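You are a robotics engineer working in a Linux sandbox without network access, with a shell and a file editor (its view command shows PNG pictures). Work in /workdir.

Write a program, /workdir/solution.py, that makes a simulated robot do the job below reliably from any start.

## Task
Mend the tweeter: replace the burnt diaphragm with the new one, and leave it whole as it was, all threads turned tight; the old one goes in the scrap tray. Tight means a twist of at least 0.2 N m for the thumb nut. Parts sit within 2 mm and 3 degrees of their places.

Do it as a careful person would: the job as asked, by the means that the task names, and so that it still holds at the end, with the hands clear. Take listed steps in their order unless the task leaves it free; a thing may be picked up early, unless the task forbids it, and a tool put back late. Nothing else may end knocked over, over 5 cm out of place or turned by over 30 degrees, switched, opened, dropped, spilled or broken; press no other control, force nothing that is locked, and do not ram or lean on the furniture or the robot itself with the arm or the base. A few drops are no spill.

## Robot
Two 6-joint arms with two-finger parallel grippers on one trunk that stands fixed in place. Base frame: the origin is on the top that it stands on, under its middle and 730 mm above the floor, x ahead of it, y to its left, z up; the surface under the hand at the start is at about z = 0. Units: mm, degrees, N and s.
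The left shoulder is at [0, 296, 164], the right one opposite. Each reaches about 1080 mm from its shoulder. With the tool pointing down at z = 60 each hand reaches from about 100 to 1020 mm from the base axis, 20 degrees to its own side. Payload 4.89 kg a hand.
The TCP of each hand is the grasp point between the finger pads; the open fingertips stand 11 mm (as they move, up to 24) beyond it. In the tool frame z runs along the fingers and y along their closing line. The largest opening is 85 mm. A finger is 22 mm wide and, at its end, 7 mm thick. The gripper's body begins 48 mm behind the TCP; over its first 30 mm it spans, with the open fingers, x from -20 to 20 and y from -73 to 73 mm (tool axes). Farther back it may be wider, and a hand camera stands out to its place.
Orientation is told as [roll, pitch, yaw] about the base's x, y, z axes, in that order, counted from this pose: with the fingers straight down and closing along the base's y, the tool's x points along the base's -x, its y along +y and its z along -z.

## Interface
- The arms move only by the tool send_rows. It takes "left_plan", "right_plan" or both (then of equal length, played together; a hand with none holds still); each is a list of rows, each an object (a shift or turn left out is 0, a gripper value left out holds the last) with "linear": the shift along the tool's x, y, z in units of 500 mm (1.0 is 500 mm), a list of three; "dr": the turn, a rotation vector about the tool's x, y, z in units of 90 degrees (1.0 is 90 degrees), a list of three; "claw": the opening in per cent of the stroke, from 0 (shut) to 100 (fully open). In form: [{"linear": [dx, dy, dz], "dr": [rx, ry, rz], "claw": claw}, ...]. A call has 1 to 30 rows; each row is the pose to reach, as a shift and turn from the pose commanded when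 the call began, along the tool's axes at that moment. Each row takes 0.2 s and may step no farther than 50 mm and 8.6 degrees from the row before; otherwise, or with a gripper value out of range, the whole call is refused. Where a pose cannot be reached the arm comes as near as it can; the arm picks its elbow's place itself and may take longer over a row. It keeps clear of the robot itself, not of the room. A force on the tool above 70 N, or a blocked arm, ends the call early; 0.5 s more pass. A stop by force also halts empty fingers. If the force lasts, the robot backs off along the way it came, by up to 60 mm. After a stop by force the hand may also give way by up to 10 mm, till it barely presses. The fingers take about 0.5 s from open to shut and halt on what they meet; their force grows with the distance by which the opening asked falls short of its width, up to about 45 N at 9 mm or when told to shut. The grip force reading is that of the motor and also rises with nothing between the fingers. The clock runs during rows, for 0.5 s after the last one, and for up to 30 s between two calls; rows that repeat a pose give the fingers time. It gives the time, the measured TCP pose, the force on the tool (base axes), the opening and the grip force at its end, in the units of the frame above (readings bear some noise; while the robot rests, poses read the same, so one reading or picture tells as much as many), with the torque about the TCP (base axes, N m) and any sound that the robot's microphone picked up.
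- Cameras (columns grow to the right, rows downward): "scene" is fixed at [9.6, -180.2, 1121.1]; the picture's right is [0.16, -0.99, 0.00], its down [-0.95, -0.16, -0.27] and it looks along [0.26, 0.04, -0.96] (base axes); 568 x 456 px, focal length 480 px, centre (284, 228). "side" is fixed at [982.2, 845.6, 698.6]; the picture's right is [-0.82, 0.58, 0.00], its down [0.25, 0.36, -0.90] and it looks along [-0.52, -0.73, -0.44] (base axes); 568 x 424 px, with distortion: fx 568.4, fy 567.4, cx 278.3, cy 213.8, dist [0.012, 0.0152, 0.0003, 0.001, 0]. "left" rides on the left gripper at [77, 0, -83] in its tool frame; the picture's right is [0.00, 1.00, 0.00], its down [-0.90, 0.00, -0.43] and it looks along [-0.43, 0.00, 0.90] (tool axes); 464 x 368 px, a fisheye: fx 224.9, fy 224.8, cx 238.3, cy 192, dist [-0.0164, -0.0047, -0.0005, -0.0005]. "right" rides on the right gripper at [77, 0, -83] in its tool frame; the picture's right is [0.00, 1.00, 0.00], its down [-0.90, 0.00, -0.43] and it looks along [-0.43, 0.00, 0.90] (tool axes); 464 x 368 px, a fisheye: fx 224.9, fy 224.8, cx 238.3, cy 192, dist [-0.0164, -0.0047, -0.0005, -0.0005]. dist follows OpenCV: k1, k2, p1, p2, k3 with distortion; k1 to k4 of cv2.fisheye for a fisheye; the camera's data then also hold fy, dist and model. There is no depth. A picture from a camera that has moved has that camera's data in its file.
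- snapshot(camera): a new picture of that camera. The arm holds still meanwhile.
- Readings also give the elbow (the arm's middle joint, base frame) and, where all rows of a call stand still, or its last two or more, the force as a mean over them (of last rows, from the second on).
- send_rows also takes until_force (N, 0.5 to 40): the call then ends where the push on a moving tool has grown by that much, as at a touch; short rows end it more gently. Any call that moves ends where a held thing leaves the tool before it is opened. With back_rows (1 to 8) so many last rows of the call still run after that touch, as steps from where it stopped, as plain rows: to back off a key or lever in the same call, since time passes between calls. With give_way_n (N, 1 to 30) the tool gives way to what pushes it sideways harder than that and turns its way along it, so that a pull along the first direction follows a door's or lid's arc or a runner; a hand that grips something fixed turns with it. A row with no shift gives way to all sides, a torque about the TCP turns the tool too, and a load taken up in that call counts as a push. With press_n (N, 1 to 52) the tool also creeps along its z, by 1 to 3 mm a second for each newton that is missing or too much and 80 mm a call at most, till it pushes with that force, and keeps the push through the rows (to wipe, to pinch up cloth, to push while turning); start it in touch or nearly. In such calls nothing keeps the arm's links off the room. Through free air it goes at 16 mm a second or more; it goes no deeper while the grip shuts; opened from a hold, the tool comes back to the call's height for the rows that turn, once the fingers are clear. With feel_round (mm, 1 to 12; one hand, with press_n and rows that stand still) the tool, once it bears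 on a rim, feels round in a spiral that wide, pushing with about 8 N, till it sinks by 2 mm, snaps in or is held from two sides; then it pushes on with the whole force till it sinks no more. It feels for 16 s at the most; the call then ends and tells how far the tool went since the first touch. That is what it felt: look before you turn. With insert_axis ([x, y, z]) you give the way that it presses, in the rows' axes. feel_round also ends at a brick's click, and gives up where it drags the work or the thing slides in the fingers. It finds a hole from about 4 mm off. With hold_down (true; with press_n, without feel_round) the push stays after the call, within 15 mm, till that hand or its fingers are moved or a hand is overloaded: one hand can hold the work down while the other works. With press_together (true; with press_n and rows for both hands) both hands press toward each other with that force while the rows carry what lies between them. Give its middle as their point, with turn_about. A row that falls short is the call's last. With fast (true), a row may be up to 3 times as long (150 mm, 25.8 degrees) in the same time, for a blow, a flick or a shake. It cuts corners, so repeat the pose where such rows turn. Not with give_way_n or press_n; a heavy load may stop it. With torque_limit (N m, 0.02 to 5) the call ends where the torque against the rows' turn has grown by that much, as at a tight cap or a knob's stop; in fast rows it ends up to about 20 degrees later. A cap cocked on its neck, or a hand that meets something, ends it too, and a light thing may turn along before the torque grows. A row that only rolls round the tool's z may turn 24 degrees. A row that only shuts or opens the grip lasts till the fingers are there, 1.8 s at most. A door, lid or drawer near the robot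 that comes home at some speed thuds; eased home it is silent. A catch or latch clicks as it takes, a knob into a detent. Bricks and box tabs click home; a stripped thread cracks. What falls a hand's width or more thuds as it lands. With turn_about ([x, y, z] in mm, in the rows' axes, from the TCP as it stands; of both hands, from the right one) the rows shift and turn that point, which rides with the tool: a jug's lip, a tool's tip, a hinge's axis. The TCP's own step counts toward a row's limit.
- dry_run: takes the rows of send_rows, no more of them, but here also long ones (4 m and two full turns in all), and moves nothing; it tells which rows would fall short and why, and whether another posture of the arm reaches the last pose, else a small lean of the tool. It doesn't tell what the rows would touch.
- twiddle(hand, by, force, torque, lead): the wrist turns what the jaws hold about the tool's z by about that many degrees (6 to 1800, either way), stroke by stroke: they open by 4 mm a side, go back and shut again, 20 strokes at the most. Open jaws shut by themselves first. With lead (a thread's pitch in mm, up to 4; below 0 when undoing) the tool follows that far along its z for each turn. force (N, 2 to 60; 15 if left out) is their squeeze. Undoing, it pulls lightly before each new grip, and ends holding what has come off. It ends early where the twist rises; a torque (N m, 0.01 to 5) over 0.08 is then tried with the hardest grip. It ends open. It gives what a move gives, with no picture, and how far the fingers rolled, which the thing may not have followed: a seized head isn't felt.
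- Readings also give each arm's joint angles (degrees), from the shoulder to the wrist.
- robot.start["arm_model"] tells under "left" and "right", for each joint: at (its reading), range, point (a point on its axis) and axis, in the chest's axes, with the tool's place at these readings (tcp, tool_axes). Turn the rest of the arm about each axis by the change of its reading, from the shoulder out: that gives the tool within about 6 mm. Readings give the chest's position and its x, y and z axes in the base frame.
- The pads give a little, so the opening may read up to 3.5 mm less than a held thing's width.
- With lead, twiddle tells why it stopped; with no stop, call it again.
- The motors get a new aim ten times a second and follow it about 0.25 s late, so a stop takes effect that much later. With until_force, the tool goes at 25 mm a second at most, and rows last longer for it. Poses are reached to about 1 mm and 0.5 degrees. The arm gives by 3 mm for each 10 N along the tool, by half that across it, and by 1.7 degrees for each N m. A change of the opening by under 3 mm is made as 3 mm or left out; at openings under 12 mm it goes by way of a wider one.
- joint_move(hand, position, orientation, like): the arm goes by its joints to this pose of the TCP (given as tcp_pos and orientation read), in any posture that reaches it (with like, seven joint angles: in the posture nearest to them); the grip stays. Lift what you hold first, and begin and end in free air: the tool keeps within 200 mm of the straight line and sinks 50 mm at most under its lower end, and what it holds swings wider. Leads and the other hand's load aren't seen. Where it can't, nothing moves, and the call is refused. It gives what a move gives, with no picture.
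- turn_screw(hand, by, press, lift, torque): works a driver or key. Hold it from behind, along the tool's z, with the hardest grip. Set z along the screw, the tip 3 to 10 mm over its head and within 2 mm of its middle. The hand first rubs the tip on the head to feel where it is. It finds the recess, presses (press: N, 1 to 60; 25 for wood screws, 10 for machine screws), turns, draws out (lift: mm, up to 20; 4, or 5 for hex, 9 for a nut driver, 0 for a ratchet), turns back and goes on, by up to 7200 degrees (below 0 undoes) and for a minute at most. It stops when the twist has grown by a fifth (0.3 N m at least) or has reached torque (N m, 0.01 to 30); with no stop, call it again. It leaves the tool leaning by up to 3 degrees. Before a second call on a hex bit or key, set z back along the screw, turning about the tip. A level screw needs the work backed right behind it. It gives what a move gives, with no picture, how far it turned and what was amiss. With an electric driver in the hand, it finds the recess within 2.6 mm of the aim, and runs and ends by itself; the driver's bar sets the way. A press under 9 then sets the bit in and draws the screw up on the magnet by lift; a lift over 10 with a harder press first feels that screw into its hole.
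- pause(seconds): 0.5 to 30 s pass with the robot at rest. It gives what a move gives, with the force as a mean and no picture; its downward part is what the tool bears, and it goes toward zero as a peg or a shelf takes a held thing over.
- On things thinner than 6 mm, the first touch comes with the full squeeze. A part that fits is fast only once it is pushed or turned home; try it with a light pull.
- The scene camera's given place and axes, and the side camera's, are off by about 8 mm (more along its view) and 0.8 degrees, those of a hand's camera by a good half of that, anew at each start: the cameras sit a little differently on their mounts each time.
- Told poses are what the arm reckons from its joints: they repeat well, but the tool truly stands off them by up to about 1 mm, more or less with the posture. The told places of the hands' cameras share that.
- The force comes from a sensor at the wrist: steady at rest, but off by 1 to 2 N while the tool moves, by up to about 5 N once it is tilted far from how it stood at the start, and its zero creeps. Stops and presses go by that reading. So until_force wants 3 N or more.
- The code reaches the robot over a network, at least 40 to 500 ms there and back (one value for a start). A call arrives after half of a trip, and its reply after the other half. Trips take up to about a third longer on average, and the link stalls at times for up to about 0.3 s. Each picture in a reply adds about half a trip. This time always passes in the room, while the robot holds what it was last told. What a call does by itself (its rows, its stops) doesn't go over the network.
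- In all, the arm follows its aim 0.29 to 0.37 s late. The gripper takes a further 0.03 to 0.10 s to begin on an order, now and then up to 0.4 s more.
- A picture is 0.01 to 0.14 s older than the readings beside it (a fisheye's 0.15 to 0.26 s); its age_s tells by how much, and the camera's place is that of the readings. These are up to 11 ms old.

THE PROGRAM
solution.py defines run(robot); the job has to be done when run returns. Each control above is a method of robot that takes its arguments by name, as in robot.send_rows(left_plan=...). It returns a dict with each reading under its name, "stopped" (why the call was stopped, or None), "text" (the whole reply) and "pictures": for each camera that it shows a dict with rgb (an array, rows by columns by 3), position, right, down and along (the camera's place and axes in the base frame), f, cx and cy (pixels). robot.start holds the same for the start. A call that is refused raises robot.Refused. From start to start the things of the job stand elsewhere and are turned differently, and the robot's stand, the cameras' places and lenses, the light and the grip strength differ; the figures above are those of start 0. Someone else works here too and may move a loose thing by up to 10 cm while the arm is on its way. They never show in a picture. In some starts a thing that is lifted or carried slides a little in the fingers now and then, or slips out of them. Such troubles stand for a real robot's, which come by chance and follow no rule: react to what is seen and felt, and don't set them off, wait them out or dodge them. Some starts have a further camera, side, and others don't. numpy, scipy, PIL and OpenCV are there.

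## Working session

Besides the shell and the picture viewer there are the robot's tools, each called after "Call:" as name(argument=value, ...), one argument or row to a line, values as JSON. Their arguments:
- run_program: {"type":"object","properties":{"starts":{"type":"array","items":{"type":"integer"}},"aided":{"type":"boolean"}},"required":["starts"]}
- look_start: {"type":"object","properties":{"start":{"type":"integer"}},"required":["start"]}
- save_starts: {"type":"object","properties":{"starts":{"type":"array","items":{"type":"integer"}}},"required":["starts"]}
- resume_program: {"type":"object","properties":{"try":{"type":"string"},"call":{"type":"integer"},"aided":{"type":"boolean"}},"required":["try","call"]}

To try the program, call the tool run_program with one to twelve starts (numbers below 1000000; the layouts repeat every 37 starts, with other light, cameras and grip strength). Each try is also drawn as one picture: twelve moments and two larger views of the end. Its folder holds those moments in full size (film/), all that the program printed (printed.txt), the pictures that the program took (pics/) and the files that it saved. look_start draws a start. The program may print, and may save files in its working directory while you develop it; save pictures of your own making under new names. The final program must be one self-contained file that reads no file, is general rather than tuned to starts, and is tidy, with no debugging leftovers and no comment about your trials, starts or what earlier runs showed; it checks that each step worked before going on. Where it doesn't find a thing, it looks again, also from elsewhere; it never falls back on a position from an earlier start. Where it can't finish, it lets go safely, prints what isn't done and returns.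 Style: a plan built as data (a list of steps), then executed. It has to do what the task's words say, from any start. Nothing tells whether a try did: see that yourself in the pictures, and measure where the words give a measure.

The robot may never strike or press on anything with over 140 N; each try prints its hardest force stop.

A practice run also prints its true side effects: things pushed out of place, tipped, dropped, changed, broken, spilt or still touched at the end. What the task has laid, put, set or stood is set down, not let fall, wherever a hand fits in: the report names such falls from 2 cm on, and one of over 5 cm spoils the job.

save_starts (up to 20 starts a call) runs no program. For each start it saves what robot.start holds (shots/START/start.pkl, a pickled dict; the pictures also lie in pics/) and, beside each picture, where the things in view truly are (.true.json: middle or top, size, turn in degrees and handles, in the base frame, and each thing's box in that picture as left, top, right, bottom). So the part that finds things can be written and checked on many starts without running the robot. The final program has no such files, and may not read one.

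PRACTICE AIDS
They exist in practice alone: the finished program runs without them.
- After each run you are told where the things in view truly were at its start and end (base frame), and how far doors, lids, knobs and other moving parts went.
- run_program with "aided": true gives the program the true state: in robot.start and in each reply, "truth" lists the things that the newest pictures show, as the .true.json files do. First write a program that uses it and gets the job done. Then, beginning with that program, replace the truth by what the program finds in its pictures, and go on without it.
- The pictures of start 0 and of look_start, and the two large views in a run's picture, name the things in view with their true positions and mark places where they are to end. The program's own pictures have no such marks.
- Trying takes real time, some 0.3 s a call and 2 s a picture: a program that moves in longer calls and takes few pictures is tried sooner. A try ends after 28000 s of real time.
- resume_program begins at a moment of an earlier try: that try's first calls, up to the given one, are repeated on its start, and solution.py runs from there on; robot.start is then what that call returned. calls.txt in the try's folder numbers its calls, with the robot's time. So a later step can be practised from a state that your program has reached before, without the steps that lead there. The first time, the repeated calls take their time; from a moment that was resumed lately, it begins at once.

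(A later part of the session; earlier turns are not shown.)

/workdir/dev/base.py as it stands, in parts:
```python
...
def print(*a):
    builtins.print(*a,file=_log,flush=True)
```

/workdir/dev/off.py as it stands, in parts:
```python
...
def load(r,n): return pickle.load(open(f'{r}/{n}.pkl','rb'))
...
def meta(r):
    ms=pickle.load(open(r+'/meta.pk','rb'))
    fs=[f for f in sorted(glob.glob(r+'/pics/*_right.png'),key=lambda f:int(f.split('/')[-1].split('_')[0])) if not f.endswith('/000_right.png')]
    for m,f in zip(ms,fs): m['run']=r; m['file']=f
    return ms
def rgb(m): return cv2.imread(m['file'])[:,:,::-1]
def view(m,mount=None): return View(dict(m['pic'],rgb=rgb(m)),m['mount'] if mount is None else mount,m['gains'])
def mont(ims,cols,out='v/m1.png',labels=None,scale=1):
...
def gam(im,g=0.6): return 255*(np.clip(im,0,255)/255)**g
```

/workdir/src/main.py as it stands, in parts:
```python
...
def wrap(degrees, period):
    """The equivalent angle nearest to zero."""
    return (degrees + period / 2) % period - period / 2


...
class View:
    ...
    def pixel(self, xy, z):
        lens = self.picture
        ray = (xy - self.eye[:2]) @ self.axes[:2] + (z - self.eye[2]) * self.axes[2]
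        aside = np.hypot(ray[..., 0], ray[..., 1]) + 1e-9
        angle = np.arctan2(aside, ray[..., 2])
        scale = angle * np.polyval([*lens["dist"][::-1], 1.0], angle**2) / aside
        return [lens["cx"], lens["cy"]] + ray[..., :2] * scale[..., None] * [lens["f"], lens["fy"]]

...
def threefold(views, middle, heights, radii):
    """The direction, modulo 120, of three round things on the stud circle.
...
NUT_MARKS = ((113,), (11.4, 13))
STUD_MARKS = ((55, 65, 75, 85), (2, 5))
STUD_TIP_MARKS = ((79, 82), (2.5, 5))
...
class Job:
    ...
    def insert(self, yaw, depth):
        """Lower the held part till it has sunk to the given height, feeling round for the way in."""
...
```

```bash
cd /workdir; sed -n 760,1323p src/main.py
```

```text
            part.fitted, part.astray = False, True
            raise Trouble(f"the {part.name} isn't where it should be")
        part.xy = found

    def locate_tweeter(self):
        """Measure where the tweeter stands and how its studs are turned; returns the view."""
        top = self.cover if self.cover.fitted else self.tweeter
        top.xy = self.tweeter.xy
        view = self.locate(top)
        self.tweeter.xy = top.xy
        nuts_on = sum(nut.fitted for nut in self.nuts)
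        if nuts_on:
            marks, doubt = NUT_MARKS, 0 if nuts_on == 3 else 1
        else:
            marks, doubt = (STUD_TIP_MARKS, 1) if self.cover.fitted else (STUD_MARKS, 0)
        turned = wrap(threefold([view], top.xy, *marks) - self.studs, 120)
        if abs(turned) > doubt:
            self.studs += turned
        for part in self.parts.values():
            if part.fitted:
                part.xy = self.seat_of(part)
        return view

    def locate_scrap_tray(self):
        tray = self.scrap_tray
        view = self.locate(tray)
        tray.corner = fourfold(view, tray.xy, tray.rim)

    def locate_spares(self):
        """Measure the new diaphragm, and the tray in whose middle it lies."""
        tray, view = self.spares_tray, self.locate(self.new)
        tray.xy, tray.corner = self.new.xy, fourfold(view, self.new.xy, tray.rim)

    def seat_of(self, part):
        if part in self.nuts:
            return self.tweeter.xy + STUD_CIRCLE * heading(self.studs + 120 * part.stud)
        return self.tweeter.xy

    def obstacles(self, part):
        """What is known to stand about, but for one part, as upright discs: x, y, radius and top."""
        discs = [(0, 0, MAST_RADIUS, 1000), (*self.tweeter.xy, MAGNET_RADIUS, MAGNET_TOP)]
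        discs += [(*self.seat_of(nut), STUD_RADIUS, STUD_TOP) for nut in self.nuts]
        discs += self.scrap_tray.discs() + self.spares_tray.discs()
        for other in self.parts.values():
            if other is not part and not other.astray:
                discs += [(*other.xy, radius, other.base + other.tall / 2 + top)
                          for radius, bottom, top, _ in other.shapes[0].drums if top > bottom]
        return np.array(discs)

    def views_round(self, xy, z):
        places = xy + np.array(VIEW_OFFSETS)
        reachable = self.hand.reachable([self.above(place, z) for place in places])
        return [self.look_at(place, z) for place, free in zip(places, reachable) if free]

    def search(self, part):
        """How a strayed part lies: looked for round where it was last, then all over the bench."""
        obstacles = self.obstacles(part)
        if part in self.nuts:  # which mustn't be mistaken for one another
            others = [(*nut.xy, 16, nut.base + 90) for nut in self.nuts if not nut.astray]
            obstacles = np.vstack([obstacles, *others])

        def best_lie(views, guesses):
            lies = [shape.fit(views, guess, obstacles) for guess in guesses for shape in part.shapes]
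            return max(lies, key=lambda lie: lie.match)

        lies = []
        for around in np.array([part.xy, *VANTAGE_POINTS]):
            self.hand.rise(250)
            views = self.views_round(around, 250)
            if len(views) > 1:
                guess = best_lie(views, part.shapes[0].guesses(views, around, obstacles)).middle
                lies.append(best_lie(self.views_round(guess[:2], max(TRAVEL_HEIGHT, guess[2] + 110)), [guess]))
                if lies[-1].match > SURE_MATCH:
                    break
        lies = [lie for lie in lies if lie.match > LIKELY_MATCH]
        if not lies:
            raise Trouble(f"the {part.name} can't be found")
        return max(lies, key=lambda lie: lie.match)

    def free_spot(self, part):
        """The spot with room for a part and the hand that is nearest the tweeter, or the part if it has strayed."""
        free = self.free.copy()
        for other in self.parts.values():
            if other is not part and not other.fitted:
                free &= distance(self.bench, other.xy) > other.radius + BERTH * other.astray
        free[[0, -1]] = free[:, [0, -1]] = False
        room = 4 * cv2.distanceTransform(np.uint8(free), cv2.DIST_L2, 5)
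        camera = self.bench - self.beside
        spots = self.bench[(room > part.room)
                           & (distance(self.bench, self.tweeter.xy) > MAGNET_RADIUS + BODY_RADIUS)
                           & (distance(camera, self.tweeter.xy) > MAGNET_RADIUS + CAMERA_RADIUS)
                           & (distance(camera, 0) > 2 * MAST_ROOM)
                           & (distance(self.bench, self.hand.foot) > 280)]
        if not len(spots):
            raise Trouble(f"there is no room for the {part.name}")
        return spots[(distance(spots, part.xy) + distance(spots, self.tweeter.xy) * (0 if part.astray else 2)).argmin()]

    def clear_spot(self, part):
        """A spot for a part that is seen to be free just now."""
        for _ in range(ATTEMPTS):
            spot = self.free_spot(part)
            clear = mat(cv2.blur(self.look_at(spot).colours(self.bench, 0), (2, 2))) > 0.3
            clear |= distance(self.bench, part.xy) < 1.4 * part.shapes[0].size + 10
            needed = distance(self.bench, spot) < part.radius + 8
            if clear[needed].mean() > 0.97:
                return spot
            self.free &= clear | ~needed
        raise Trouble(f"there is no free spot for the {part.name}")

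    # Handling parts

    def holds(self, part):
        """Whether a part still keeps the fingers apart, even if it has slid in them."""
        return self.hand.width > part.width - SQUEEZE + 2

    def check_held(self):
        if not self.holds(self.held):
            raise Trouble(f"the {self.held.name} slipped out of the fingers")

    def squeeze(self, part):
        self.hand.grip(part.width - SQUEEZE)
        if abs(self.hand.width - part.width) > 3.5:
            raise Trouble(f"the fingers don't have the {part.name}")

    def loosen_grip(self, part):
        self.hand.grip(part.width + (9 if part in self.nuts else 12))

    def first_free(self, part, goals):
        """The first pose that the arm reaches with the hand clear of all but the part, or None."""
        obstacles, body = self.obstacles(part), hand_points(part.width, part.width + OPENING)
        for goal in goals:
            points = goal[:3] + body @ tool_axes(goal).T
            ground = np.maximum(floor(obstacles, points[:, :2], margin=2.5), least_height(points[:, 0]))
            if (points[:, 2] > ground + 1).all() and all(self.hand.reachable([goal + np.r_[120 * UP, 0, 0, 0], goal])):
                return goal
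        return None

    def reach_for(self, part, yaw):
        """Put the open fingers round an upright part."""
        hand = self.hand
        hand.grip(part.width + OPENING)
        hand.travel(pose(part.xy, TRAVEL_HEIGHT, yaw))
        over = pose(part.xy, part.base + part.tall + FINGERTIP + 6, yaw)
        hand.move(over)
        hand.settle(over, within=0.5)
        if not (part.fitted and part in self.nuts):  # which don't stand out against the cover
            if part.look.find(self.snapshot(), part.xy, 3, part.base) is None:
                raise Trouble(f"the {part.name} has moved")
        if hand.feel(part.base + part.hold, 3, 5):
            raise Trouble(f"a finger met something at the {part.name}")

    def close_on(self, part, underside, axis=UP):
        """Grip a part, and note how it sits in the hand."""
        self.squeeze(part)
        self.held = part
        self.underside, self.upward = self.hand.point_at(underside), tool_axes(self.hand.now).T @ axis
        self.underside[1] = self.upward[1] = 0  # the fingers centre and align it

    def grasp(self, part, yaw):
        self.reach_for(part, yaw)
        self.close_on(part, np.r_[part.xy, part.base])

    def carried_height(self):
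        """How high the held part's underside is."""
        return self.hand.place_of(self.underside)[2]

    def carry(self, xy, yaw, lean=0.0):
        """Take the held part to a place, no higher than it takes to pass over what is on the way."""
        part, hand = self.held, self.hand
        part.fitted = False
        path = np.r_[[hand.aim], hand.line(pose(xy, hand.aim[2], yaw, lean), 15)]
        places = path[:, :2]
        top = max([STUD_TOP] + [other.seat + other.tall for other in self.parts.values() if other.fitted])
        beneath = floor(self.obstacles(part), places, part.radius + 25).clip(TRAY_RIM, top)
        beneath[distance(places, self.tweeter.xy) < STUD_CIRCLE + BODY_RADIUS] = top
        if part.astray:  # it may swing, and the hand may lean
            beneath[:] = top + part.radius
        heights = beneath + 8 + np.linalg.norm(self.underside)
        heights[0] = max(heights[0], hand.aim[2])
        path[:, 2] = (heights - distance(places[:, None], places)).max(1)
        hand.rise(min(hand.aim[2] + 18, path[0, 2]), step=4)
        hand.rise(path[0, 2], step=15)
        hand.go(path[1:])
        self.check_held()

    def release(self, part, base):
        self.hand.ease()
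        part.xy, part.base = self.hand.place_of(self.underside)[:2], base
        self.loosen_grip(part)
        self.held = None
        self.hand.rise(self.hand.z + 25, step=8)

    def set_down(self, xy, base):
        """Put the held part down, as nearly upright as the hand can lean."""
        part, hand = self.held, self.hand
        skew = np.degrees(np.arctan2(self.upward[0], -self.upward[2]))
        lean = np.clip(skew, *LEANS) if part.astray else 0

        def resting(yaw):
            axes = tool_axes(pose(xy, 0, yaw, lean))
            middle = axes @ (self.underside + self.upward * part.tall / 2)
            return pose(xy - middle[:2], base - part.shapes[0].lowest(middle, axes @ self.upward), yaw, lean)

        spare = np.r_[5 * UP, 0, 0, 0]  # the fingertips may come down with the part
        goal = self.first_free(part, (resting(yaw) + spare for yaw in YAWS))
        if goal is None:
            self.free &= distance(self.bench, xy) > part.radius
            raise Trouble(f"the hand has no room to put the {part.name} down")
        goal = goal - spare
        self.carry(goal[:2], goal[5], lean)
        hand.move(hand.altered(min(hand.aim[2], goal[2] + 45)), step=15)
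        if not hand.feel(goal[2] + 8, 5, 4):
            hand.feel(goal[2] - 15, 1.2, 3)
        self.check_held()
        if hand.z > goal[2] + 15 and not part.astray:
            self.free &= distance(self.bench, xy) > part.radius
            raise Trouble(f"something is in the way of the {part.name}")
        self.release(part, base)
        part.astray = abs(skew - lean) > 10
        if not part.astray:
            self.confirm(part, self.look_at(part.xy), 10)

    def between_studs(self):
        """A yaw at which the fingers pass between the studs."""
        for yaw in sorted(wrap(self.studs, 60) + np.array([-60, 0, 60]), key=abs):
            if all(self.hand.reachable([pose(self.tweeter.xy, z, yaw) for z in (TRAVEL_HEIGHT, 70)])):
                return yaw
        raise Trouble("the hand can't reach into the tweeter")

    def take(self, part):
        """Get a part into the hand, on the tweeter or where it was left."""
        if not part.fitted:
            view = self.look_at(part.xy)
            self.confirm(part, view, 10)
            self.grasp(part, 0)
            if part is self.cover:
                self.holes = threefold([view], part.xy, *HOLE_MARKS) - self.hand.yaw
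        elif part in self.nuts:
            self.unscrew(part)
        else:
            self.locate_tweeter()
            self.grasp(part, self.between_studs())

    def park(self, part):
        spot = self.clear_spot(part)
        self.take(part)
        self.set_down(spot, 0)

    def grips(self, part, lie):
        """Poses with the fingers across a part as it lies, the handiest for standing it up first."""
        toward = np.degrees(np.arctan2(lie.axis[1], lie.axis[0]))
        yaws = [*YAWS, toward, wrap(toward + 180, 360)]
        spot = lie.middle + lie.axis * (part.hold - PAD - part.tall / 2)
        ground, body = floor(self.obstacles(part), spot[:2]), hand_points(part.width, part.width)
        rated = []
        for lean in np.arange(LEANS[0], LEANS[1] + 1, 5):
            lowest = spot[2] + ((body - PAD * UP) @ tool_axes(pose((0, 0), 0, 0, lean))[2]).min()
            rises = np.unique((max(ground + 1.5 - lowest, 0) + np.array([0, 2, 6])).clip(0, 11))
            for yaw, rise, aside in product(yaws, rises, (0, -6, 6)):
                skew = wrap(lean - np.degrees(np.arctan2(lie.axis[:2] @ heading(yaw), lie.axis[2])), 360)
                cant = np.degrees(abs(lie.axis[:2] @ heading(yaw + 90)))  # which the closing fingers have to undo
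                if abs(skew) < part.askew and cant < 15:
                    goal = pose(spot[:2] + aside * heading(yaw), spot[2] + rise, yaw, lean)
                    goal[:3] -= PAD * tool_axes(goal)[:, 2]
                    left_over = abs(skew - np.clip(skew, *LEANS))
                    misses = sum(abs(wrap(yaw - missed, 360)) < 40 for missed in self.missed)
                    rated.append((300 * left_over**0.5 + (skew**2 + lean**2 / 2) / 30 + cant**2 / 4
                                  + 8 * (rise + abs(aside)) + abs(yaw) / 30 + 200 * misses, goal))
        return [goal for _, goal in sorted(rated, key=lambda pair: pair[0])]

    def pick_up(self, part, lie, goal):
        hand = self.hand
        self.missed.append(goal[5])
        hand.grip(part.width + OPENING)
        hand.rise(max(TRAVEL_HEIGHT + 20, goal[2] + 60))
        hand.move(np.r_[goal[:2], hand.aim[2], goal[3:]])
        hand.move(hand.altered(goal[2] + 60))
        if hand.feel(goal[2], 3, 5):
            if hand.z > goal[2] + 6:
                raise Trouble(f"a finger met something at the {part.name}")
            hand.rise(hand.z + 2)
        self.close_on(part, lie.middle - lie.axis * part.tall / 2, lie.axis)
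        self.missed.clear()

    def make_way(self, part):
        """Move the part that stands nearest to a strayed one further off."""
        gaps = {other: distance(other.xy, part.xy) - other.room - part.radius for other in self.parts.values()
                if other.base == 0 and not other.astray}
        if min(gaps.values(), default=BERTH) > BERTH - 5:
            raise Trouble(f"the hand has no room for the {part.name}")
        self.park(min(gaps, key=gaps.get))

    def retrieve(self, part):
        """Take a strayed part to a free spot, and turn it upright or some way towards it."""
        lie = self.search(part)
        part.xy = lie.middle[:2]
        if part is self.burnt:  # which goes straight to its tray, either way up
            lie = lie._replace(axis=lie.axis * np.copysign(1, lie.axis[2]))
            self.locate_scrap_tray()
            spot, base = self.scrap_tray.xy, TRAY_FLOOR
            there = self.scrap_tray.contains(part)
        else:
            spot, base = self.clear_spot(part), 0
            there = distance(spot, part.xy) < 4 and lie.axis[2] > 0.98
        if there and lie.middle[2] < base + part.tall / 2 + 5:
            part.base, part.astray = base, False
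            return
        goal = self.first_free(part, self.grips(part, lie))
        if goal is None:
            return self.make_way(part)
        self.pick_up(part, lie, goal)
        self.set_down(spot, base)

    def insert(self, yaw, depth):
        """Lower the held part till it has sunk to the given height, feeling round for the way in."""
        part, hand, hold = self.held, self.hand, self.underside[2]
        xy = self.seat_of(part) + self.lead
        self.carry(xy, yaw)
        hover = part.entry + 8 + hold
        if hand.feel(hover + 3, 5, 4):
            self.check_held()
            raise Trouble(f"the {part.name} met something on its way in")
        offsets = grid(0, 3, 0.1)
        chance = 1 / (1 + distance(offsets, 0) ** 2) ** 2  # that the way in lies at each offset
        for _ in range(POKES):
            likeliest = offsets.reshape(-1, 2)[gaussian_filter(chance, 3).argmax()]
            hand.settle(pose(xy + likeliest, hover, yaw), self.underside)
            hand.feel(depth - 3 + hold, 1, 3)
            if self.carried_height() < (part.entry + depth) / 2:
                hand.feel(depth - 3 + hold, 0.7, 3)
            self.check_held()
            felt = hand.place_of(self.underside)[:2] - xy
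            if abs(self.carried_height() - depth) < 1.4:
                self.lead = self.lead + felt / 3
                return
            if not depth < self.carried_height() < part.entry + 1.8:
                break
            chance *= 1 - 0.9 * np.exp(-(distance(offsets, felt) / 0.6) ** 4)
            hover = part.entry + 3 + hold
            hand.rise(hover, step=3)
        raise Trouble(f"the {part.name} doesn't go in")

    # Turning nuts

    def on_thread(self):
        """Whether the gripped nut resists a light pull."""
        hand = self.hand
        z = hand.aim[2]
        pulled = hand.feel(z + 5, 0.7, 4)
        if pulled:
            hand.move(hand.altered(z))
        return pulled

    def unscrew(self, nut):
        hand = self.hand
        self.locate_tweeter()
        hand.travel(pose(nut.xy, TRAVEL_HEIGHT, 0))
        first, last = hand.free_yaws(nut.xy, nut.seat + nut.hold)
        self.reach_for(nut, first)
        start, turns = hand.aim[2], 0.0
        while turns < THREAD_TURNS + 4:
            self.squeeze(nut)
            turns += (last - first) / 360
            z = start + THREAD_PITCH * min(turns, THREAD_TURNS + 0.5)
            hand.roll(last, z)
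            if turns > THREAD_TURNS and not self.on_thread():
                self.held, self.underside, self.upward = nut, nut.hold * UP, -UP
                return
            self.loosen_grip(nut)
            hand.roll(first, z)
        raise Trouble(f"{nut.name} doesn't come off")

    def screw_on(self, nut):
        hand = self.hand
        self.carry(self.seat_of(nut), 0)
        last, first = hand.free_yaws(self.seat_of(nut), nut.seat + nut.hold)
        self.insert(np.clip(0, min(last + 60, first), first), nut.seat + THREAD_TURNS * THREAD_PITCH)
        self.held, nut.fitted, nut.base, nut.xy = None, True, nut.seat, self.seat_of(nut)
        start, turns = hand.aim[2], 0.0
        while turns < THREAD_TURNS + 3:
            begun = hand.yaw
            z = start - THREAD_PITCH * min(turns + (begun - last) / 360, THREAD_TURNS)
            snug = hand.roll(last, z, torque_limit=SNUG_TWIST)
            turns += (begun - hand.yaw) / 360
            self.loosen_grip(nut)
            if snug:
                hand.aim[5] = hand.yaw  # the wrist springs back after a stop
                break
            hand.roll(first, z)
            self.squeeze(nut)
        if abs(turns - THREAD_TURNS) > 1.5:
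            raise Trouble(f"{nut.name} didn't run down its thread")
        hand.roll(first, hand.aim[2])
        self.twist_tight(nut, last)

    def twist_tight(self, nut, last):
        """With the open fingers round a nut, turn it in small steps till it resists enough."""
        hand = self.hand
        hand.rest()
        slack, most = hand.twist, 0.0
        self.squeeze(nut)
        for _ in range(30):
            hand.roll(hand.aim[5] - 2, hand.aim[2])
            most = max(most, hand.twist - slack)
            if most > AIMED_TWIST or hand.yaw < last + 2:
                break
        self.loosen_grip(nut)
        hand.rise(TRAVEL_HEIGHT, step=15)
        if most < TIGHT_TWIST:
            raise Trouble(f"{nut.name} isn't tight")

    # The steps

    def swing_left_arm_aside(self):
        left = Hand(self.robot, "left")
        left.rise(SURVEY_HEIGHT + 10)
        out = left.aim[:2] - left.foot
        turn = left.senses[0] * (-110 - left.joints[0])
        begun = np.degrees(np.arctan2(out[1], out[0]))
        left.follow([pose(left.foot + np.interp(share, (0, 1), (np.hypot(*out), 480))
                          * heading(begun + turn * share), left.aim[2], left.aim[5] + turn * share)
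                     for share in np.linspace(0, 1, int(abs(turn) / 4) + 2)[1:]])
        if distance(left.now[:2], BENCH_MIDDLE) < 600:
            raise Trouble("the left arm is still in the way")

    def survey(self):
        """Map the free bench, and note where the tweeter, the new diaphragm and the tray are."""
        self.hand.rise(SURVEY_HEIGHT)
        self.gains = np.ones(3)
        self.gains = white_balance(self.look_at(BENCH_MIDDLE, SURVEY_HEIGHT))
        for point in VANTAGE_POINTS[:2]:
            view = self.look_at(np.array(point), SURVEY_HEIGHT)
            self.free |= mat(cv2.blur(view.colours(self.bench, 0), (2, 2))) > 0.5
            for thing in (self.cover, self.new, self.scrap_tray):
                found = thing.look.find(view, BENCH_MIDDLE, BENCH_REACH, thing.base)
                thing.xy = thing.xy if found is None else found
        self.locate(self.cover)

    def calibrate(self):
        """Find how the camera sits on the hand, from many views of the cover's bullseye."""
        cover, z = self.cover, self.cover.seat + BULLSEYE.height
        self.locate(cover)
        views, sightings = [], []
        for offset, height, yaw in CALIBRATION_POSES:
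            goal = pose(cover.xy + offset, height, yaw)
            if self.hand.reachable([goal])[0]:
                self.hand.move(goal)
                view = self.snapshot()
                found = BULLSEYE.find(view, cover.xy, 25, cover.seat)
                if found is not None:
                    views.append(view)
                    sightings.append(view.pixel(found, z))
        if len(views) < 5:
            raise Trouble("the cover was seen too seldom")
        self.mount, self.tweeter.xy = fit_mount(views, sightings, cover.xy, z)
        self.studs = threefold(views, self.tweeter.xy, *NUT_MARKS)
        eye = self.locate_tweeter().eye
        self.beside = self.hand.now[:2] - eye[:2]

    def remove(self, part):
        if part.fitted:
            self.park(part)

    def scrap(self, part):
        tray = self.scrap_tray
        self.locate_scrap_tray()
        if not tray.contains(part):
            self.take(part)
            self.set_down(tray.xy, TRAY_FLOOR)
            self.locate_scrap_tray()
        if not tray.contains(part):
            raise Trouble(f"the {part.name} isn't in the tray")

    def refit(self, part):
        self.locate_tweeter()
        yaw = self.between_studs()
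        self.take(part)
        if part in self.nuts:
            return self.screw_on(part)
        self.insert(wrap(self.studs - self.holes, 120) if part is self.cover else yaw, part.seat)
        self.release(part, part.seat)
        part.fitted = True
        self.confirm(part, self.locate_tweeter(), 2)

    def check_tight(self, nut):
        self.locate_tweeter()
        self.hand.travel(pose(nut.xy, TRAVEL_HEIGHT, 0))
        last, first = self.hand.free_yaws(nut.xy, nut.seat + nut.hold)
        self.reach_for(nut, np.clip(30, min(last + 60, first), first))
        self.twist_tight(nut, last)

    def withdraw(self):
        self.hand.rise(SURVEY_HEIGHT)
        self.hand.grip(STROKE)

    # After trouble

    def let_go(self):
        """Put down what is held, and get the hand clear."""
        part, hand = self.held, self.hand
        if part is not None and self.holds(part):
            self.set_down(self.free_spot(part), 0)
        elif part is not None:
            part.xy, part.fitted, part.astray = hand.now[:2], False, True
            self.held = None
        if hand.z < TRAVEL_HEIGHT - 25:
            hand.grip(hand.width + 10)
        hand.rise(TRAVEL_HEIGHT, step=15)

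    def tidy_up(self):
        """Empty the hand, and stand every strayed part upright on the bench."""
        self.let_go()
        for part in self.parts.values():
            for _ in range(ATTEMPTS):
                if part.astray:
                    self.retrieve(part)
            if part.astray:
                raise Trouble(f"the {part.name} won't stand up")


NUT_NAMES = ["nut 1", "nut 2", "nut 3"]

# Each step: what it is, the method that does it, and the part that it is done to.
PLAN = [
    ("swing the left arm aside", Job.swing_left_arm_aside, None),
    ("survey the bench", Job.survey, None),
    ("calibrate the camera", Job.calibrate, None),
    ("find the new diaphragm", Job.locate_spares, None),
    ("find the scrap tray", Job.locate_scrap_tray, None),
    *[(f"take off {name}", Job.remove, name) for name in NUT_NAMES],
    ("take off the cover", Job.remove, "cover"),
    ("take out the ring", Job.remove, "ring"),
    ("put the burnt diaphragm in the scrap tray", Job.scrap, "burnt diaphragm"),
    ("fit the new diaphragm", Job.refit, "new diaphragm"),
    ("put the ring back", Job.refit, "ring"),
    ("put the cover back", Job.refit, "cover"),
    *[(f"screw on {name}", Job.refit, name) for name in NUT_NAMES],
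    *[(f"check that {name} is tight", Job.check_tight, name) for name in NUT_NAMES],
    ("take the hand away", Job.withdraw, None),
]


def attempt(job, action, *parts):
    """Do one action; returns what went wrong, or None."""
    try:
        action(job, *parts)
    except (Trouble, job.robot.Refused) as trouble:
        return trouble
    return None


def run(robot):
    job = Job(robot)
    for index, (_, action, name) in enumerate(PLAN):
        parts = [job.parts[name]] if name else []
        for _ in range(ATTEMPTS):
            trouble = attempt(job, Job.tidy_up) or attempt(job, action, *parts)
            if trouble is None:
                break
        else:
            attempt(job, Job.let_go)
            print(f"Stopped: {trouble}.")
            print("Not done: " + "; ".join(title for title, _, _ in PLAN[index:]) + ".")
            return
```

```bash
cd /workdir; cat dev/off.py; cat dev/trailer.py; cat dev/build.sh; ls runs | tail -80 | tr '\n' ' '
```

```text
import sys,glob,pickle; sys.path.insert(0,'/workdir/src')
from main import *
import main as M
np.set_printoptions(precision=2,suppress=True,linewidth=220)
def load(r,n): return pickle.load(open(f'{r}/{n}.pkl','rb'))
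def tr(d,name): return [t for t in d['truth'] if t['name']==name]
def score(look,view,around,reach,base):
    pts=grid(around,np.add(reach,look.bands[-1][0]),1); m=look.match(view,pts,base); m[(abs(pts-around)>reach).any(-1)]=0
    return m,pts
def meta(r):
    ms=pickle.load(open(r+'/meta.pk','rb'))
    fs=[f for f in sorted(glob.glob(r+'/pics/*_right.png'),key=lambda f:int(f.split('/')[-1].split('_')[0])) if not f.endswith('/000_right.png')]
    for m,f in zip(ms,fs): m['run']=r; m['file']=f
    return ms
def rgb(m): return cv2.imread(m['file'])[:,:,::-1]
def view(m,mount=None): return View(dict(m['pic'],rgb=rgb(m)),m['mount'] if mount is None else mount,m['gains'])
def mont(ims,cols,out='v/m1.png',labels=None,scale=1):
    o=[]
    for i,im in enumerate(ims):
        im=np.clip(im,0,255).astype(np.uint8)
        if im.ndim==2: im=np.dstack([im]*3)
        im=np.ascontiguousarray(im[:,:,::-1])
        if scale!=1: im=cv2.resize(im,None,fx=scale,fy=scale,interpolation=cv2.INTER_CUBIC)
        if labels: cv2.putText(im,str(labels[i]),(3,13),0,0.42,(0,255,255),1)
        o.append(im)
    H=max(i.shape[0] for i in o);W=max(i.shape[1] for i in o)
    o=[cv2.copyMakeBorder(i,0,H-i.shape[0],0,W-i.shape[1],0) for i in o]
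    while len(o)%cols: o.append(np.zeros_like(o[0]))
    cv2.imwrite(out,np.vstack([np.hstack(o[i:i+cols]) for i in range(0,len(o),cols)]))
def gam(im,g=0.6): return 255*(np.clip(im,0,255)/255)**g


# ================================================================ development logging
import pickle as _pk, time as _time, functools as _ft, traceback as _tb
np.set_printoptions(precision=2, suppress=True, linewidth=250)
_f = open('log.txt', 'w'); _S = dict(call=0, t=0.0, t0=_time.time(), stack=[], job=None, step='', last=None); _meta = []
def _log(*a):
    print('%4d %6.1f %5.0f' % (_S['call'], _S['t'], _time.time() - _S['t0']), '  ' * len(_S['stack']), *a, file=_f, flush=True)
def _fmt(x):
    if isinstance(x, Thing): return x.name
    if isinstance(x, (float, np.floating)): return '%.2f' % x
    if isinstance(x, View): return 'view'
    if hasattr(x, 'gi_frame'): return 'gen'
    if isinstance(x, list) and len(x) > 20: return 'list%d' % len(x)
    if isinstance(x, (list, tuple)): return '[' + ' '.join(_fmt(y) for y in x[:6]) + ']'
    return str(x)
def _state():
    l = _S['last']
    return 'A%s ' % np.round(_S['job'].hand.aim - _S['job'].hand.now, 1)[[0, 1, 2, 5]] + 'P%s O%s F%s T%s w%.1f gf%.0f' % (l['right_tcp_pos'], l['right_orientation'], l.get('right_mean force', l['right_ft_force']), l['right_wrist_torque'], l['right_grip_width'], l['right_finger_force'])
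class _Spy:
    def __init__(s, r): s.r = r; s.start = r.start; s.Refused = r.Refused
    def __getattr__(s, n):
        def call(**kw):
            _S['call'] += 1
            try: rep = getattr(s.r, n)(**kw)
            except s.Refused as e:
                _log('REFUSED', n, e); raise
            if 'right_tcp_pos' in rep:
                _S['last'] = rep; _S['t'] = rep['time']
                known = ('left_', 'right_', 'chest', 'time', 'right joints', 'left joints')
                extra = [l for l in rep['text'].split('\n') if not l.startswith(known)]
                if extra: _log('  !', ' | '.join(extra)[:300])
            if n == 'dry_run' and 'every row' not in rep['text']: _log('  dry', rep['text'][:200])
            if n == 'snapshot':
                j = _S['job']; pic = {k: v for k, v in rep['pictures']['right'].items() if k != 'rgb'}
                _meta.append(dict(call=_S['call'], step=_S['step'], stack=list(_S['stack']), pic=pic, truth=rep.get('truth'), mount=j.mount, gains=j.gains, pos=j.hand.now[:3], axes=tool_axes(j.hand.now), now=j.hand.now, aim=j.hand.aim, beside=j.beside, free=np.packbits(j.free), yaw=j.hand.yaw, held=j.held and j.held.name, underside=j.underside, middle=j.tweeter.xy, studs=j.studs, fitted=[p.name for p in j.parts.values() if p.fitted], places={p.name: p.xy for p in j.parts.values()}))
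                _pk.dump(_meta, open('meta.pk', 'wb'))
                if rep.get('truth'):
                    _log('  truth', ' '.join('%s%s/%d/%d' % (t['name'].split()[-1][:5] if 'burnt' not in t['name'] else 'burnt', [int(v) for v in t['centre']], t['yaw'], t['tilt']) for t in rep['truth'] if 'centre' in t and 'yaw' in t and not any(w in t['name'] for w in ('leaflet', 'tray'))).replace(', ', ','))
            return rep
        return call
def _watch(cls, name, enter=False, state=False):
    fn = getattr(cls, name)
    @_ft.wraps(fn)
    def w(self, *a, **kw):
        head = name + '(' + ', '.join(_fmt(x) for x in a) + ')'
        if enter: _log(head); _S['stack'].append(head)
        try: r = fn(self, *a, **kw)
        except Trouble as e:
            _log('TROUBLE in', name, e, _state()); raise
        finally:
            if enter: _S['stack'].pop()
        if state: _log(head, '->', _fmt(r), _state())
        return r
    setattr(cls, name, w)
for _n in ('settle', 'feel', 'roll', 'grip', 'rest', 'free_yaws'): _watch(Hand, _n, state=True)
for _n in ('locate', 'locate_tweeter', 'reach_for', 'set_down', 'insert', 'twist_tight', 'clear_spot', 'unscrew', 'screw_on', 'retrieve', 'carry', 'make_way'): _watch(Job, _n, enter=True)
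_watch(Job, 'search', enter=True, state=True)
for _n in ('on_thread', 'free_spot', 'between_studs', 'first_free', 'release'): _watch(Job, _n, state=True)
_find = Round.find
def _find2(self, view, around, reach, base):
    r = _find(self, view, around, reach, base)
    pts = grid(around, np.add(reach, self.bands[-1][0]), 1); m = self.match(view, pts, base); m[(abs(pts - around) > reach).any(-1)] = 0
    _log('  find', self.cue.__name__, self.bands[0][0], 'base', base, 'score %.2f' % m.max(), r, None if r is None else r - around)
    _meta[-1].setdefault('finds', []).append((self.cue.__name__, base, np.array(around), r, float(m.max())))
    return r
Round.find = _find2
_fit = Solid.fit
def _fit2(self, views, guess, obstacles):
    r = _fit(self, views, guess, obstacles)
    _log('  fit', self.cue.__name__, self.tilts, len(views), 'guess', guess, '-> %.2f' % r.match, r.middle, 'tilt %.0f toward %.0f' % (np.degrees(np.arccos(r.axis[2])), np.degrees(np.arctan2(r.axis[1], r.axis[0]))))
    return r
Solid.fit = _fit2
def _fn(name):
    fn = globals()[name]
    def w(*a):
        r = fn(*a); _log('  ' + name, _fmt(r)); return r
    globals()[name] = w
for _n in ('threefold', 'fourfold', 'fit_mount', 'white_balance'): _fn(_n)
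_close_on = Job.close_on
def _close_on2(self, part, *a):
    _close_on(self, part, *a); _log('underside', self.underside, 'upward', self.upward)
Job.close_on = _close_on2
_attempt = attempt
def attempt(job, action, *parts):
    _S['job'] = job; _S['step'] = action.__name__ + ''.join(' ' + p.name for p in parts)
    if action is not Job.tidy_up or job.held or any(p.astray for p in job.parts.values()):
        _log('=====', _S['step'], 'middle', job.tweeter.xy, 'studs', job.studs, 'lead', job.lead)
    r = _attempt(job, action, *parts)
    if r is not None: _log('FAILED', r)
    return r
_run = run
def run(robot):
    _S['last'] = robot.start
    try: _run(_Spy(robot))
    except Exception:
        _log(_tb.format_exc()); raise
    _log('END')
#!/bin/sh
cd /workdir; cat src/main.py dev/trailer.py "$@" > solution.py; python3 -c "import ast;ast.parse(open('solution.py').read())"
016_start1030 016_start1031 016_start1035 016_start999 017_start0 018_start0 019_start1000 019_start1003 019_start1006 019_start1008 019_start1011 019_start1016 019_start1022 019_start1026 019_start1030 019_start1031 019_start1035 019_start999 020_start1001 020_start1002 020_start1004 020_start1005 020_start1007 020_start1009 020_start1010 020_start1012 020_start1013 020_start1014 020_start1015 020_start1017 021_start1019 021_start1020 022_start1021 022_start1023 022_start1024 022_start1025 022_start1027 022_start1028 022_start1029 022_start1032 022_start1033 022_start1034 022_start1036 022_start1037 023_start1038 023_start1039 023_start1040 023_start1041 023_start1042 023_start1043 023_start1044 023_start1045 023_start1046 023_start1047 023_start1048 023_start1049 024_start1050 024_start1051 024_start1052 024_start1053 024_start1054 024_start1055 024_start1056 024_start1057 024_start1058 024_start1059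 024_start1060 024_start1061 025_start1054 025_start1059 025_start1060 025_start1062 025_start1063 025_start1064 025_start1065 025_start1066 025_start1067 025_start1068 025_start1069 025_start1070 
```

```bash
cd /workdir; cat > dev/t_studs.py <<'E'
import sys; sys.path.insert(0,'dev')
from off import *
import os
runs=sorted(r for b in ('019','020','022','023','024','025') for r in glob.glob(f'runs/{b}_*'))
cases=[]
for r in runs:
    try: ms=meta(r)
    except Exception as e: continue
    out=[]
    for i,m in enumerate(ms):
        st=m['stack']
        if len(st)>=2 and st[-2].startswith('locate_tweeter') and m['studs'] is not None:
            # last of this locate
            if i+1<len(ms) and ms[i+1]['stack']==st and ms[i+1]['step']==m['step'] and ms[i+1]['call']-m['call']<=3: continue
            fs=[f for f in m.get('finds',[]) if f[3] is not None]
            if not fs: continue
            mid=fs[-1][3]
            nuts=[int(n[-1])-1 for n in m['fitted'] if n.startswith('nut')]
            cover='cover' in m['fitted']
            marks=NUT_MARKS if nuts else (STUD_TIP_MARKS if cover else STUD_MARKS)
            v=view(m)
            t=threefold([v],mid,*marks)
            cases.append(dict(run=r,file=m['file'],i=i,nuts=nuts,cover=cover,mid=mid,t=t,studs=m['studs'],step=m['step'],m={k:m[k] for k in('pic','mount','gains','file')}))
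            out.append('%s%d:%.1f'%('c' if cover else 'b',len(nuts),wrap(t-m['studs'],120)))
    print(r[5:],' '.join(out))
pickle.dump(cases,open('dev/studs.pk','wb'))
E
OMP_NUM_THREADS=1 python3 dev/t_studs.py
```

```text
019_start1000 c3:-0.0 c2:0.1 c1:0.7 c0:-0.2 b0:0.2 b0:0.0 b0:-0.0 b0:0.0 b0:0.1 b0:-0.0 b0:-0.1 b0:0.1 b0:-0.1 c0:0.7 c0:0.3 c0:0.7 c1:-0.4 c1:-0.6 c2:-0.2 c2:-0.1 c3:-0.3 c3:0.1
019_start1003 c3:0.2 c2:-0.3 c1:-0.5 c0:0.4 b0:-0.0 b0:-0.0 b0:0.1 b0:-0.1 b0:0.0 b0:-0.0 b0:-0.1 b0:0.0 b0:0.0 c0:-0.1 c0:-0.3 c0:-0.0 c1:-0.6 c1:-0.6 c2:-0.6 c2:-0.6 c3:-0.1 c3:0.1
019_start1006 c3:0.2 c2:0.2 c1:0.5 c0:1.2 b0:-1.3 b0:-0.1 b0:0.0 b0:0.0 b0:0.1 b0:-0.1 b0:-0.1 b0:0.1 b0:0.1 c0:-1.0 c0:0.8 c0:0.5 c1:-0.4 c1:-0.3 c2:-1.1 c2:-0.0 c3:0.4 c3:0.0
019_start1008 c3:-0.1 c2:-0.0 c1:-0.3 c0:0.8 b0:0.2 b0:0.1 b0:-0.1 b0:0.1 b0:-0.1 b0:-0.0 b0:-0.0 b0:0.1 b0:-0.0 c0:0.3 c0:0.3 c0:0.5 c1:-0.5 c1:-0.3 c2:-0.4 c2:-0.4 c3:-0.6 c3:-0.1
019_start1011 c3:-0.4 c2:0.2 c1:0.2 c0:-0.3 b0:0.3 b0:-0.1 b0:0.0 b0:0.0 b0:-0.1 b0:-0.0 b0:0.1 b0:-0.0 b0:-0.0 c0:0.2 c0:0.1 c0:0.1 c1:-0.6 c1:-0.5 c2:-0.8 c2:-0.7 c3:-0.7 c3:-0.0
019_start1016 c3:0.1 c2:-0.8 c1:-0.9 c0:0.7 b0:0.3 b0:-0.1 b0:0.0 b0:-0.1 b0:0.1 b0:-0.0 b0:0.0 b0:0.0 b0:0.1 c0:0.2 c0:0.2 c0:0.4 c1:-0.2 c1:-0.3 c2:-1.2 c2:-0.1 c2:-0.2 c2:-0.1 c2:0.2 c2:0.0 c2:0.2 c2:0.2 c3:0.4 c3:0.1
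019_start1022 c3:0.0 c2:0.3 c1:-0.5 c0:0.9 b0:-0.3 b0:0.0 b0:0.1 b0:-0.0 b0:-0.2 b0:0.0 b0:0.1 b0:0.1 b0:-0.2 c0:-0.0 c0:-0.1 c0:-0.2 c1:-0.4 c1:-0.5 c2:-0.2 c2:-0.3 c3:-0.8 c3:-0.1
019_start1026 c3:0.3 c2:0.3 c1:1.0 c0:-0.6 b0:-0.8 b0:-0.0 b0:-0.1 b0:0.2 b0:0.0 b0:-0.1 b0:-0.0 b0:-0.0 b0:-0.1 b0:-0.1 b0:0.3 b0:-0.0 c0:0.4 c0:-0.2 c0:-0.4 c1:-0.5 c1:-0.4 c2:-0.4 c2:-0.4 c3:-0.3 c3:-0.2
019_start1030 c3:-0.1 c2:-0.4 c1:0.3 c0:0.6 b0:0.3 b0:-0.1 b0:0.1 b0:-0.1 b0:0.0 b0:-0.1
019_start1031 c3:-0.1 c2:-0.0 c1:-0.3 c0:-0.3 b0:-0.2 b0:-0.0 b0:0.0 b0:0.1 b0:-0.2 b0:-0.0 b0:0.1 b0:0.0 b0:0.0 c0:0.9 c0:0.1 c0:0.5 c1:0.2 c1:0.1 c2:-0.3 c2:-0.3 c3:-0.6 c3:0.1
019_start1035 c3:0.2 c2:-0.2 c1:0.3 c0:0.6
019_start999 c3:-0.2 c2:0.0 c1:0.4 c0:0.4 b0:0.1 b0:0.1 b0:0.1 b0:0.0 b0:0.0 b0:-0.0 b0:0.2 b0:-0.4 b0:0.1 c0:0.2 c0:0.0 c0:-0.3 c1:-0.8 c1:-1.0 c2:0.2 c2:0.1 c2:-0.6 c2:-0.6 c3:-0.7 c3:-0.0
020_start1001 c3:0.4 c2:0.0 c2:-0.3 c2:1.1
020_start1002 c3:-0.0 c2:0.2 c1:0.2 c0:-0.3 c0:0.3
020_start1004 c3:0.2 c2:0.2 c1:0.9 c0:0.2
020_start1005 c3:-0.3 c2:-0.6 c1:-0.9 c0:0.9 b0:0.6
020_start1007 c3:-0.0 c2:0.0 c1:0.4 c0:0.2
020_start1009 c3:0.6 c2:0.2 c1:-0.1 c0:-0.8
020_start1010 c3:0.2 c2:0.2 c1:1.1 c0:-1.2 b0:0.4
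020_start1012 c3:0.3 c2:0.5 c1:-0.5 c0:-0.2
020_start1013 c3:0.5 c3:0.2 c2:-0.1 c1:-0.3 c0:-1.3 b0:1.1
020_start1014 c3:0.0 c2:-0.0 c1:0.5 c0:-0.2 b0:0.2
020_start1015 c3:-0.3 c2:0.4
020_start1017 c3:0.1 c2:0.6 c1:0.9 c0:0.3
022_start1021 c3:-0.2 c3:-0.1 c2:-0.2 c1:-0.1 c0:-0.0
022_start1023 c3:0.2 c3:0.1 c2:-0.0 c1:0.4 c0:-0.0
022_start1024 c3:0.0 c3:-0.0 c2:-0.0 c1:0.8 c0:0.2
022_start1025 c3:-0.0 c3:0.2 c2:-0.5 c1:0.5 c0:0.8 b0:0.1 b0:-0.0
022_start1027 c3:0.3 c3:-0.1 c2:-0.0 c1:0.7 c0:0.4 b0:-0.2 b0:0.1
022_start1028 c3:-0.0 c3:-0.0 c2:-0.0 c1:0.5 c0:-0.2 b0:0.0 b0:-0.0
022_start1029 c3:0.4 c3:-0.2 c2:0.5 c1:0.9 c0:-0.8
022_start1032 c3:-0.1 c3:0.4 c2:0.2 c1:-0.5 c0:0.1 b0:0.0 b0:-0.0 b0:0.0 b0:0.1 b0:0.0
022_start1033 c3:-0.3 c3:-0.1 c2:-0.4 c1:-1.0 c0:0.5 b0:0.0 b0:0.0
022_start1034 c3:-0.3 c3:-0.1 c2:-0.0 c1:0.0 c0:1.1 b0:-0.8 b0:0.0
022_start1036 c3:-0.3 c3:0.1 c2:-0.1 c1:-0.5 c0:-0.3 b0:0.1 b0:-0.0
022_start1037 c3:0.1 c3:0.1 c2:-0.1 c1:0.3 c0:0.7 b0:0.4 b0:0.1 b0:-0.1 b0:0.1 b0:-0.1
023_start1038 c3:-0.1 c3:-0.3 c2:0.9 c1:-0.6 c0:0.5 b0:0.2 b0:-0.0 b0:0.1 b0:-0.2 b0:-0.0
023_start1039 c3:0.0 c3:-0.1 c2:-0.0 c1:0.6 c0:0.2 b0:0.3 b0:-0.1
023_start1040 c3:-0.2 c3:0.0 c2:-0.3 c1:-0.0 c0:-0.2 b0:0.1 b0:-0.2
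023_start1041 c3:0.3 c3:-0.1 c2:0.5 c1:0.7 c0:0.8 b0:-0.1 b0:-0.0
023_start1042 c3:0.1 c3:-0.1 c2:0.5 c1:0.8 c0:0.2 b0:0.1 b0:0.1
023_start1043 c3:0.3 c3:-0.0 c2:0.2 c1:0.7 c0:0.7 b0:0.1 b0:-0.2
023_start1044 c3:0.1 c3:-0.2 c2:0.2 c1:0.5 c0:0.3 b0:0.3 b0:0.0
023_start1045 c3:0.2 c3:-0.2 c2:0.1 c1:1.1 c0:-1.1 b0:0.0 b0:0.1 b0:-0.0 b0:-0.0 b0:-0.0 b0:0.1 b0:0.1 b0:-0.1 b0:0.0 b0:-0.0 b0:-0.0 b0:0.1 b0:-0.1 b0:0.0 b0:0.0 b0:0.0
023_start1046 c3:0.4 c3:0.0 c2:0.5 c1:-1.0 c0:0.3 b0:0.5 b0:-0.0 b0:-0.0 b0:0.1
023_start1047 c3:0.1 c3:-0.0 c2:0.4 c1:1.0 c0:0.6 b0:0.4 b0:-0.0
023_start1048 c3:-0.3 c3:-0.0 c2:-0.2 c1:-0.1 c0:1.3 b0:-0.9 b0:-0.1 b0:0.0 b0:0.0 b0:-0.1 b0:0.1 b0:-0.1 b0:-0.1
023_start1049 c3:0.1 c3:-0.0 c2:0.3 c1:-0.6 c0:0.8 b0:0.4 b0:-0.1 b0:-0.0 b0:-0.1 b0:0.0 b0:0.0 b0:0.1 b0:-0.1
024_start1050 c3:-0.3 c3:0.1 c2:-0.2 c1:-0.6 c0:-0.7
024_start1051 c3:-0.2 c3:0.3 c2:0.2 c1:0.7 c0:-0.4 b0:-0.2 b0:-0.1 b0:0.0 b0:-0.0 b0:-0.0 b0:-0.0 b0:0.0 c0:-0.4 c0:-0.1 c0:-0.4 c1:-1.1 c2:-0.5 c3:-1.1 c3:0.1
024_start1052 c3:-0.1 c3:-0.1 c2:-0.2 c1:-0.2 c0:-0.2 b0:-0.0 b0:0.1 b0:0.0 b0:0.0 b0:-0.2 b0:-0.0 b0:0.1 b0:-0.1 b0:0.2 c0:-0.5 c0:-0.7 c1:0.1 c2:-0.3 c3:-0.4 c3:-0.1
024_start1053 c3:0.3 c3:-0.7 c2:0.9 c1:-1.0 c0:1.0 b0:-0.8 b0:0.1 b0:0.1 b0:-0.1 b0:-0.1 b0:0.0 b0:0.1 b0:0.1 c0:-0.1 c0:0.4 c0:-0.5 c0:0.1 c1:-0.5 c2:-0.7 c2:-0.9 c3:-0.8 c3:0.0
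024_start1054 c3:0.3 c3:0.0 c2:0.6 c1:1.2
024_start1055 c3:0.0 c3:0.1 c2:-0.4 c1:-0.2 c0:0.6 b0:0.1 b0:-0.1
024_start1056 c3:-0.3 c3:0.1 c2:-0.6 c1:-0.6 c0:0.4 b0:0.5 b0:-0.1 b0:0.0 b0:0.0 b0:-0.1 b0:0.0 b0:-0.1
024_start1057 c3:0.1 c3:-0.2 c2:-0.5 c1:-0.3 c0:0.4 b0:0.0 b0:-0.0 b0:0.1 b0:0.0 b0:-0.0 b0:-0.0 b0:-0.0 b0:-0.1 c0:-0.4 c0:-0.5 c1:-0.6 c1:-0.4 c2:0.5 c3:-0.0 c3:-0.1
024_start1058 c3:-0.0 c3:-0.1 c2:-0.0 c1:0.0 c0:1.1 b0:-0.9 b0:-0.0 b0:0.1 b0:-0.1 b0:0.1 b0:-0.1 b0:0.0 b0:0.1 c0:0.4 c0:0.4 c1:-0.2 c1:-0.4 c2:-0.4 c2:-0.4 c3:-1.1 c3:-0.0
024_start1059 c3:-0.3 c3:-0.1 c2:-0.2 c1:-0.3 c0:-0.3 b0:0.1
024_start1060 c3:-0.1 c3:-0.0 c2:0.1 c1:0.9 c0:0.8 b0:0.3 b0:-0.1 b0:0.1 b0:-0.1 b0:0.1 b0:0.0 b0:-0.0 b0:-0.0 b0:-0.0 c0:0.4 c0:-0.7 c0:0.3 c1:-1.0 c2:0.6 c3:0.1 c3:0.0
024_start1061 c3:-0.0 c3:-0.0 c2:0.0 c1:0.4 c0:0.1 b0:-0.5 b0:0.1 b0:-0.0 b0:0.0 b0:0.0 b0:0.0 b0:0.0 c0:0.4 c0:0.2 c1:-1.0 c2:0.7 c2:0.6 c2:0.3 c3:-0.1 c3:0.1
025_start1054 c3:0.4 c3:-0.1 c2:0.4 c1:0.6 c0:0.5 b0:-0.3 b0:0.1 b0:0.0 b0:-0.1 b0:-0.0 b0:-0.1 b0:-0.0 c0:0.3 c0:0.3 c1:-0.2 c2:-0.2 c3:-0.4 c3:0.4
025_start1059 c3:-0.1 c3:-0.1 c2:-0.1 c1:-0.6 c0:0.9 b0:-0.1
025_start1060 c3:0.1 c3:-0.1 c2:0.1 c1:0.6 c0:0.6 b0:0.2 b0:0.0 b0:-0.0
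025_start1062 c3:-0.3 c3:-0.1 c2:-0.1 c1:-0.5 c0:1.0 b0:-0.8 b0:-0.0 b0:0.2 b0:0.1 b0:0.0 b0:-0.1 b0:0.0 b0:-0.0 c0:0.4 c0:0.1 c1:-0.7 c2:-0.0 c3:0.0 c3:-0.1
025_start1063 c3:0.3 c3:-0.1 c2:0.5 c1:0.8 c0:0.3 b0:-0.1 b0:-0.2 b0:0.0 b0:0.4 b0:0.0 b0:0.3 b0:-0.1 c0:-0.7 c0:-0.3 c1:-0.5 c2:0.2 c2:0.0 c3:-0.2 c3:0.3
025_start1064 c3:0.2 c3:0.1 c2:0.1 c1:0.9 c0:0.5 b0:-0.1 b0:0.0 b0:0.0 b0:-0.2 b0:0.1 b0:0.1 b0:-0.0 b0:0.0 c0:0.4 c0:-0.7 c0:-0.5 c1:-0.9 c1:-1.1 c2:-0.1 c3:-0.4 c3:0.0
025_start1065 c3:0.3 c3:-0.2 c2:-0.2 c1:0.3
025_start1066 c3:0.2 c3:-0.1 c2:0.6 c1:0.7 c0:0.4 b0:-0.3 b0:-0.0 b0:-0.0 b0:0.1 b0:0.0 b0:-0.0 b0:0.0 c0:0.7 c0:0.3 c1:0.2 c2:1.0 c3:-0.2 c3:0.1
025_start1067 c3:-0.3 c3:0.0 c2:-0.1 c1:0.1 c0:0.3 b0:0.2 b0:-0.2 b0:0.2 b0:-0.1 b0:-0.0 b0:0.0 b0:-0.0 c0:0.4 c0:0.3 c1:-0.6 c2:-0.4 c2:-0.4 c3:-0.3 c3:0.1
025_start1068 c3:-0.1 c3:-0.0 c2:0.4 c1:0.6 c0:-0.1 b0:-0.0 b0:-0.0 b0:-0.2 b0:0.1 b0:-0.0 b0:0.0 b0:0.0 c0:-0.7 c0:-0.7 c1:0.3 c2:-0.2 c3:-0.4 c3:-0.6
025_start1069 c3:-0.4 c3:0.3 c2:0.4 c1:-0.9 c0:0.1 b0:0.2 b0:-0.2 b0:0.2 b0:-0.2 b0:0.1 b0:0.0 b0:0.0 b0:0.0 c0:-0.9 c0:-0.9 c1:-10.0 c1:18.6 c1:-19.2 c1:3.5 c1:5.9
025_start1070 c3:-0.3 c3:-0.1 c2:0.5 c1:1.4 c0:-0.5 b0:-0.5 b0:-0.0 b0:0.0 b0:-0.0 b0:-0.1 b0:0.2 b0:-0.0 c0:0.1 c0:0.1 c1:-1.8 c2:1.2 c2:0.0 c2:-0.1 c3:-0.1 c3:-0.1
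```

```bash
cd /workdir; cat > dev/t_studs2.py <<'E'
import sys; sys.path.insert(0,'dev')
from off import *
cs=pickle.load(open('dev/studs.pk','rb'))
ims=[];lab=[]
for c in cs:
    if '025_start1069' in c['run'] and c['cover']:
        v=view(c['m']); p=v.pixel(c['mid'],80).astype(int)
        ims.append(gam(v.rgb[max(p[1]-100,0):p[1]+100,p[0]-100:p[0]+100])); lab.append('%s %.1f'%(c['nuts'],c['t']))
mont(ims,4,'v/m1.png',lab,1.6)
E
python3 dev/t_studs2.py
```

```text
(no output)
```

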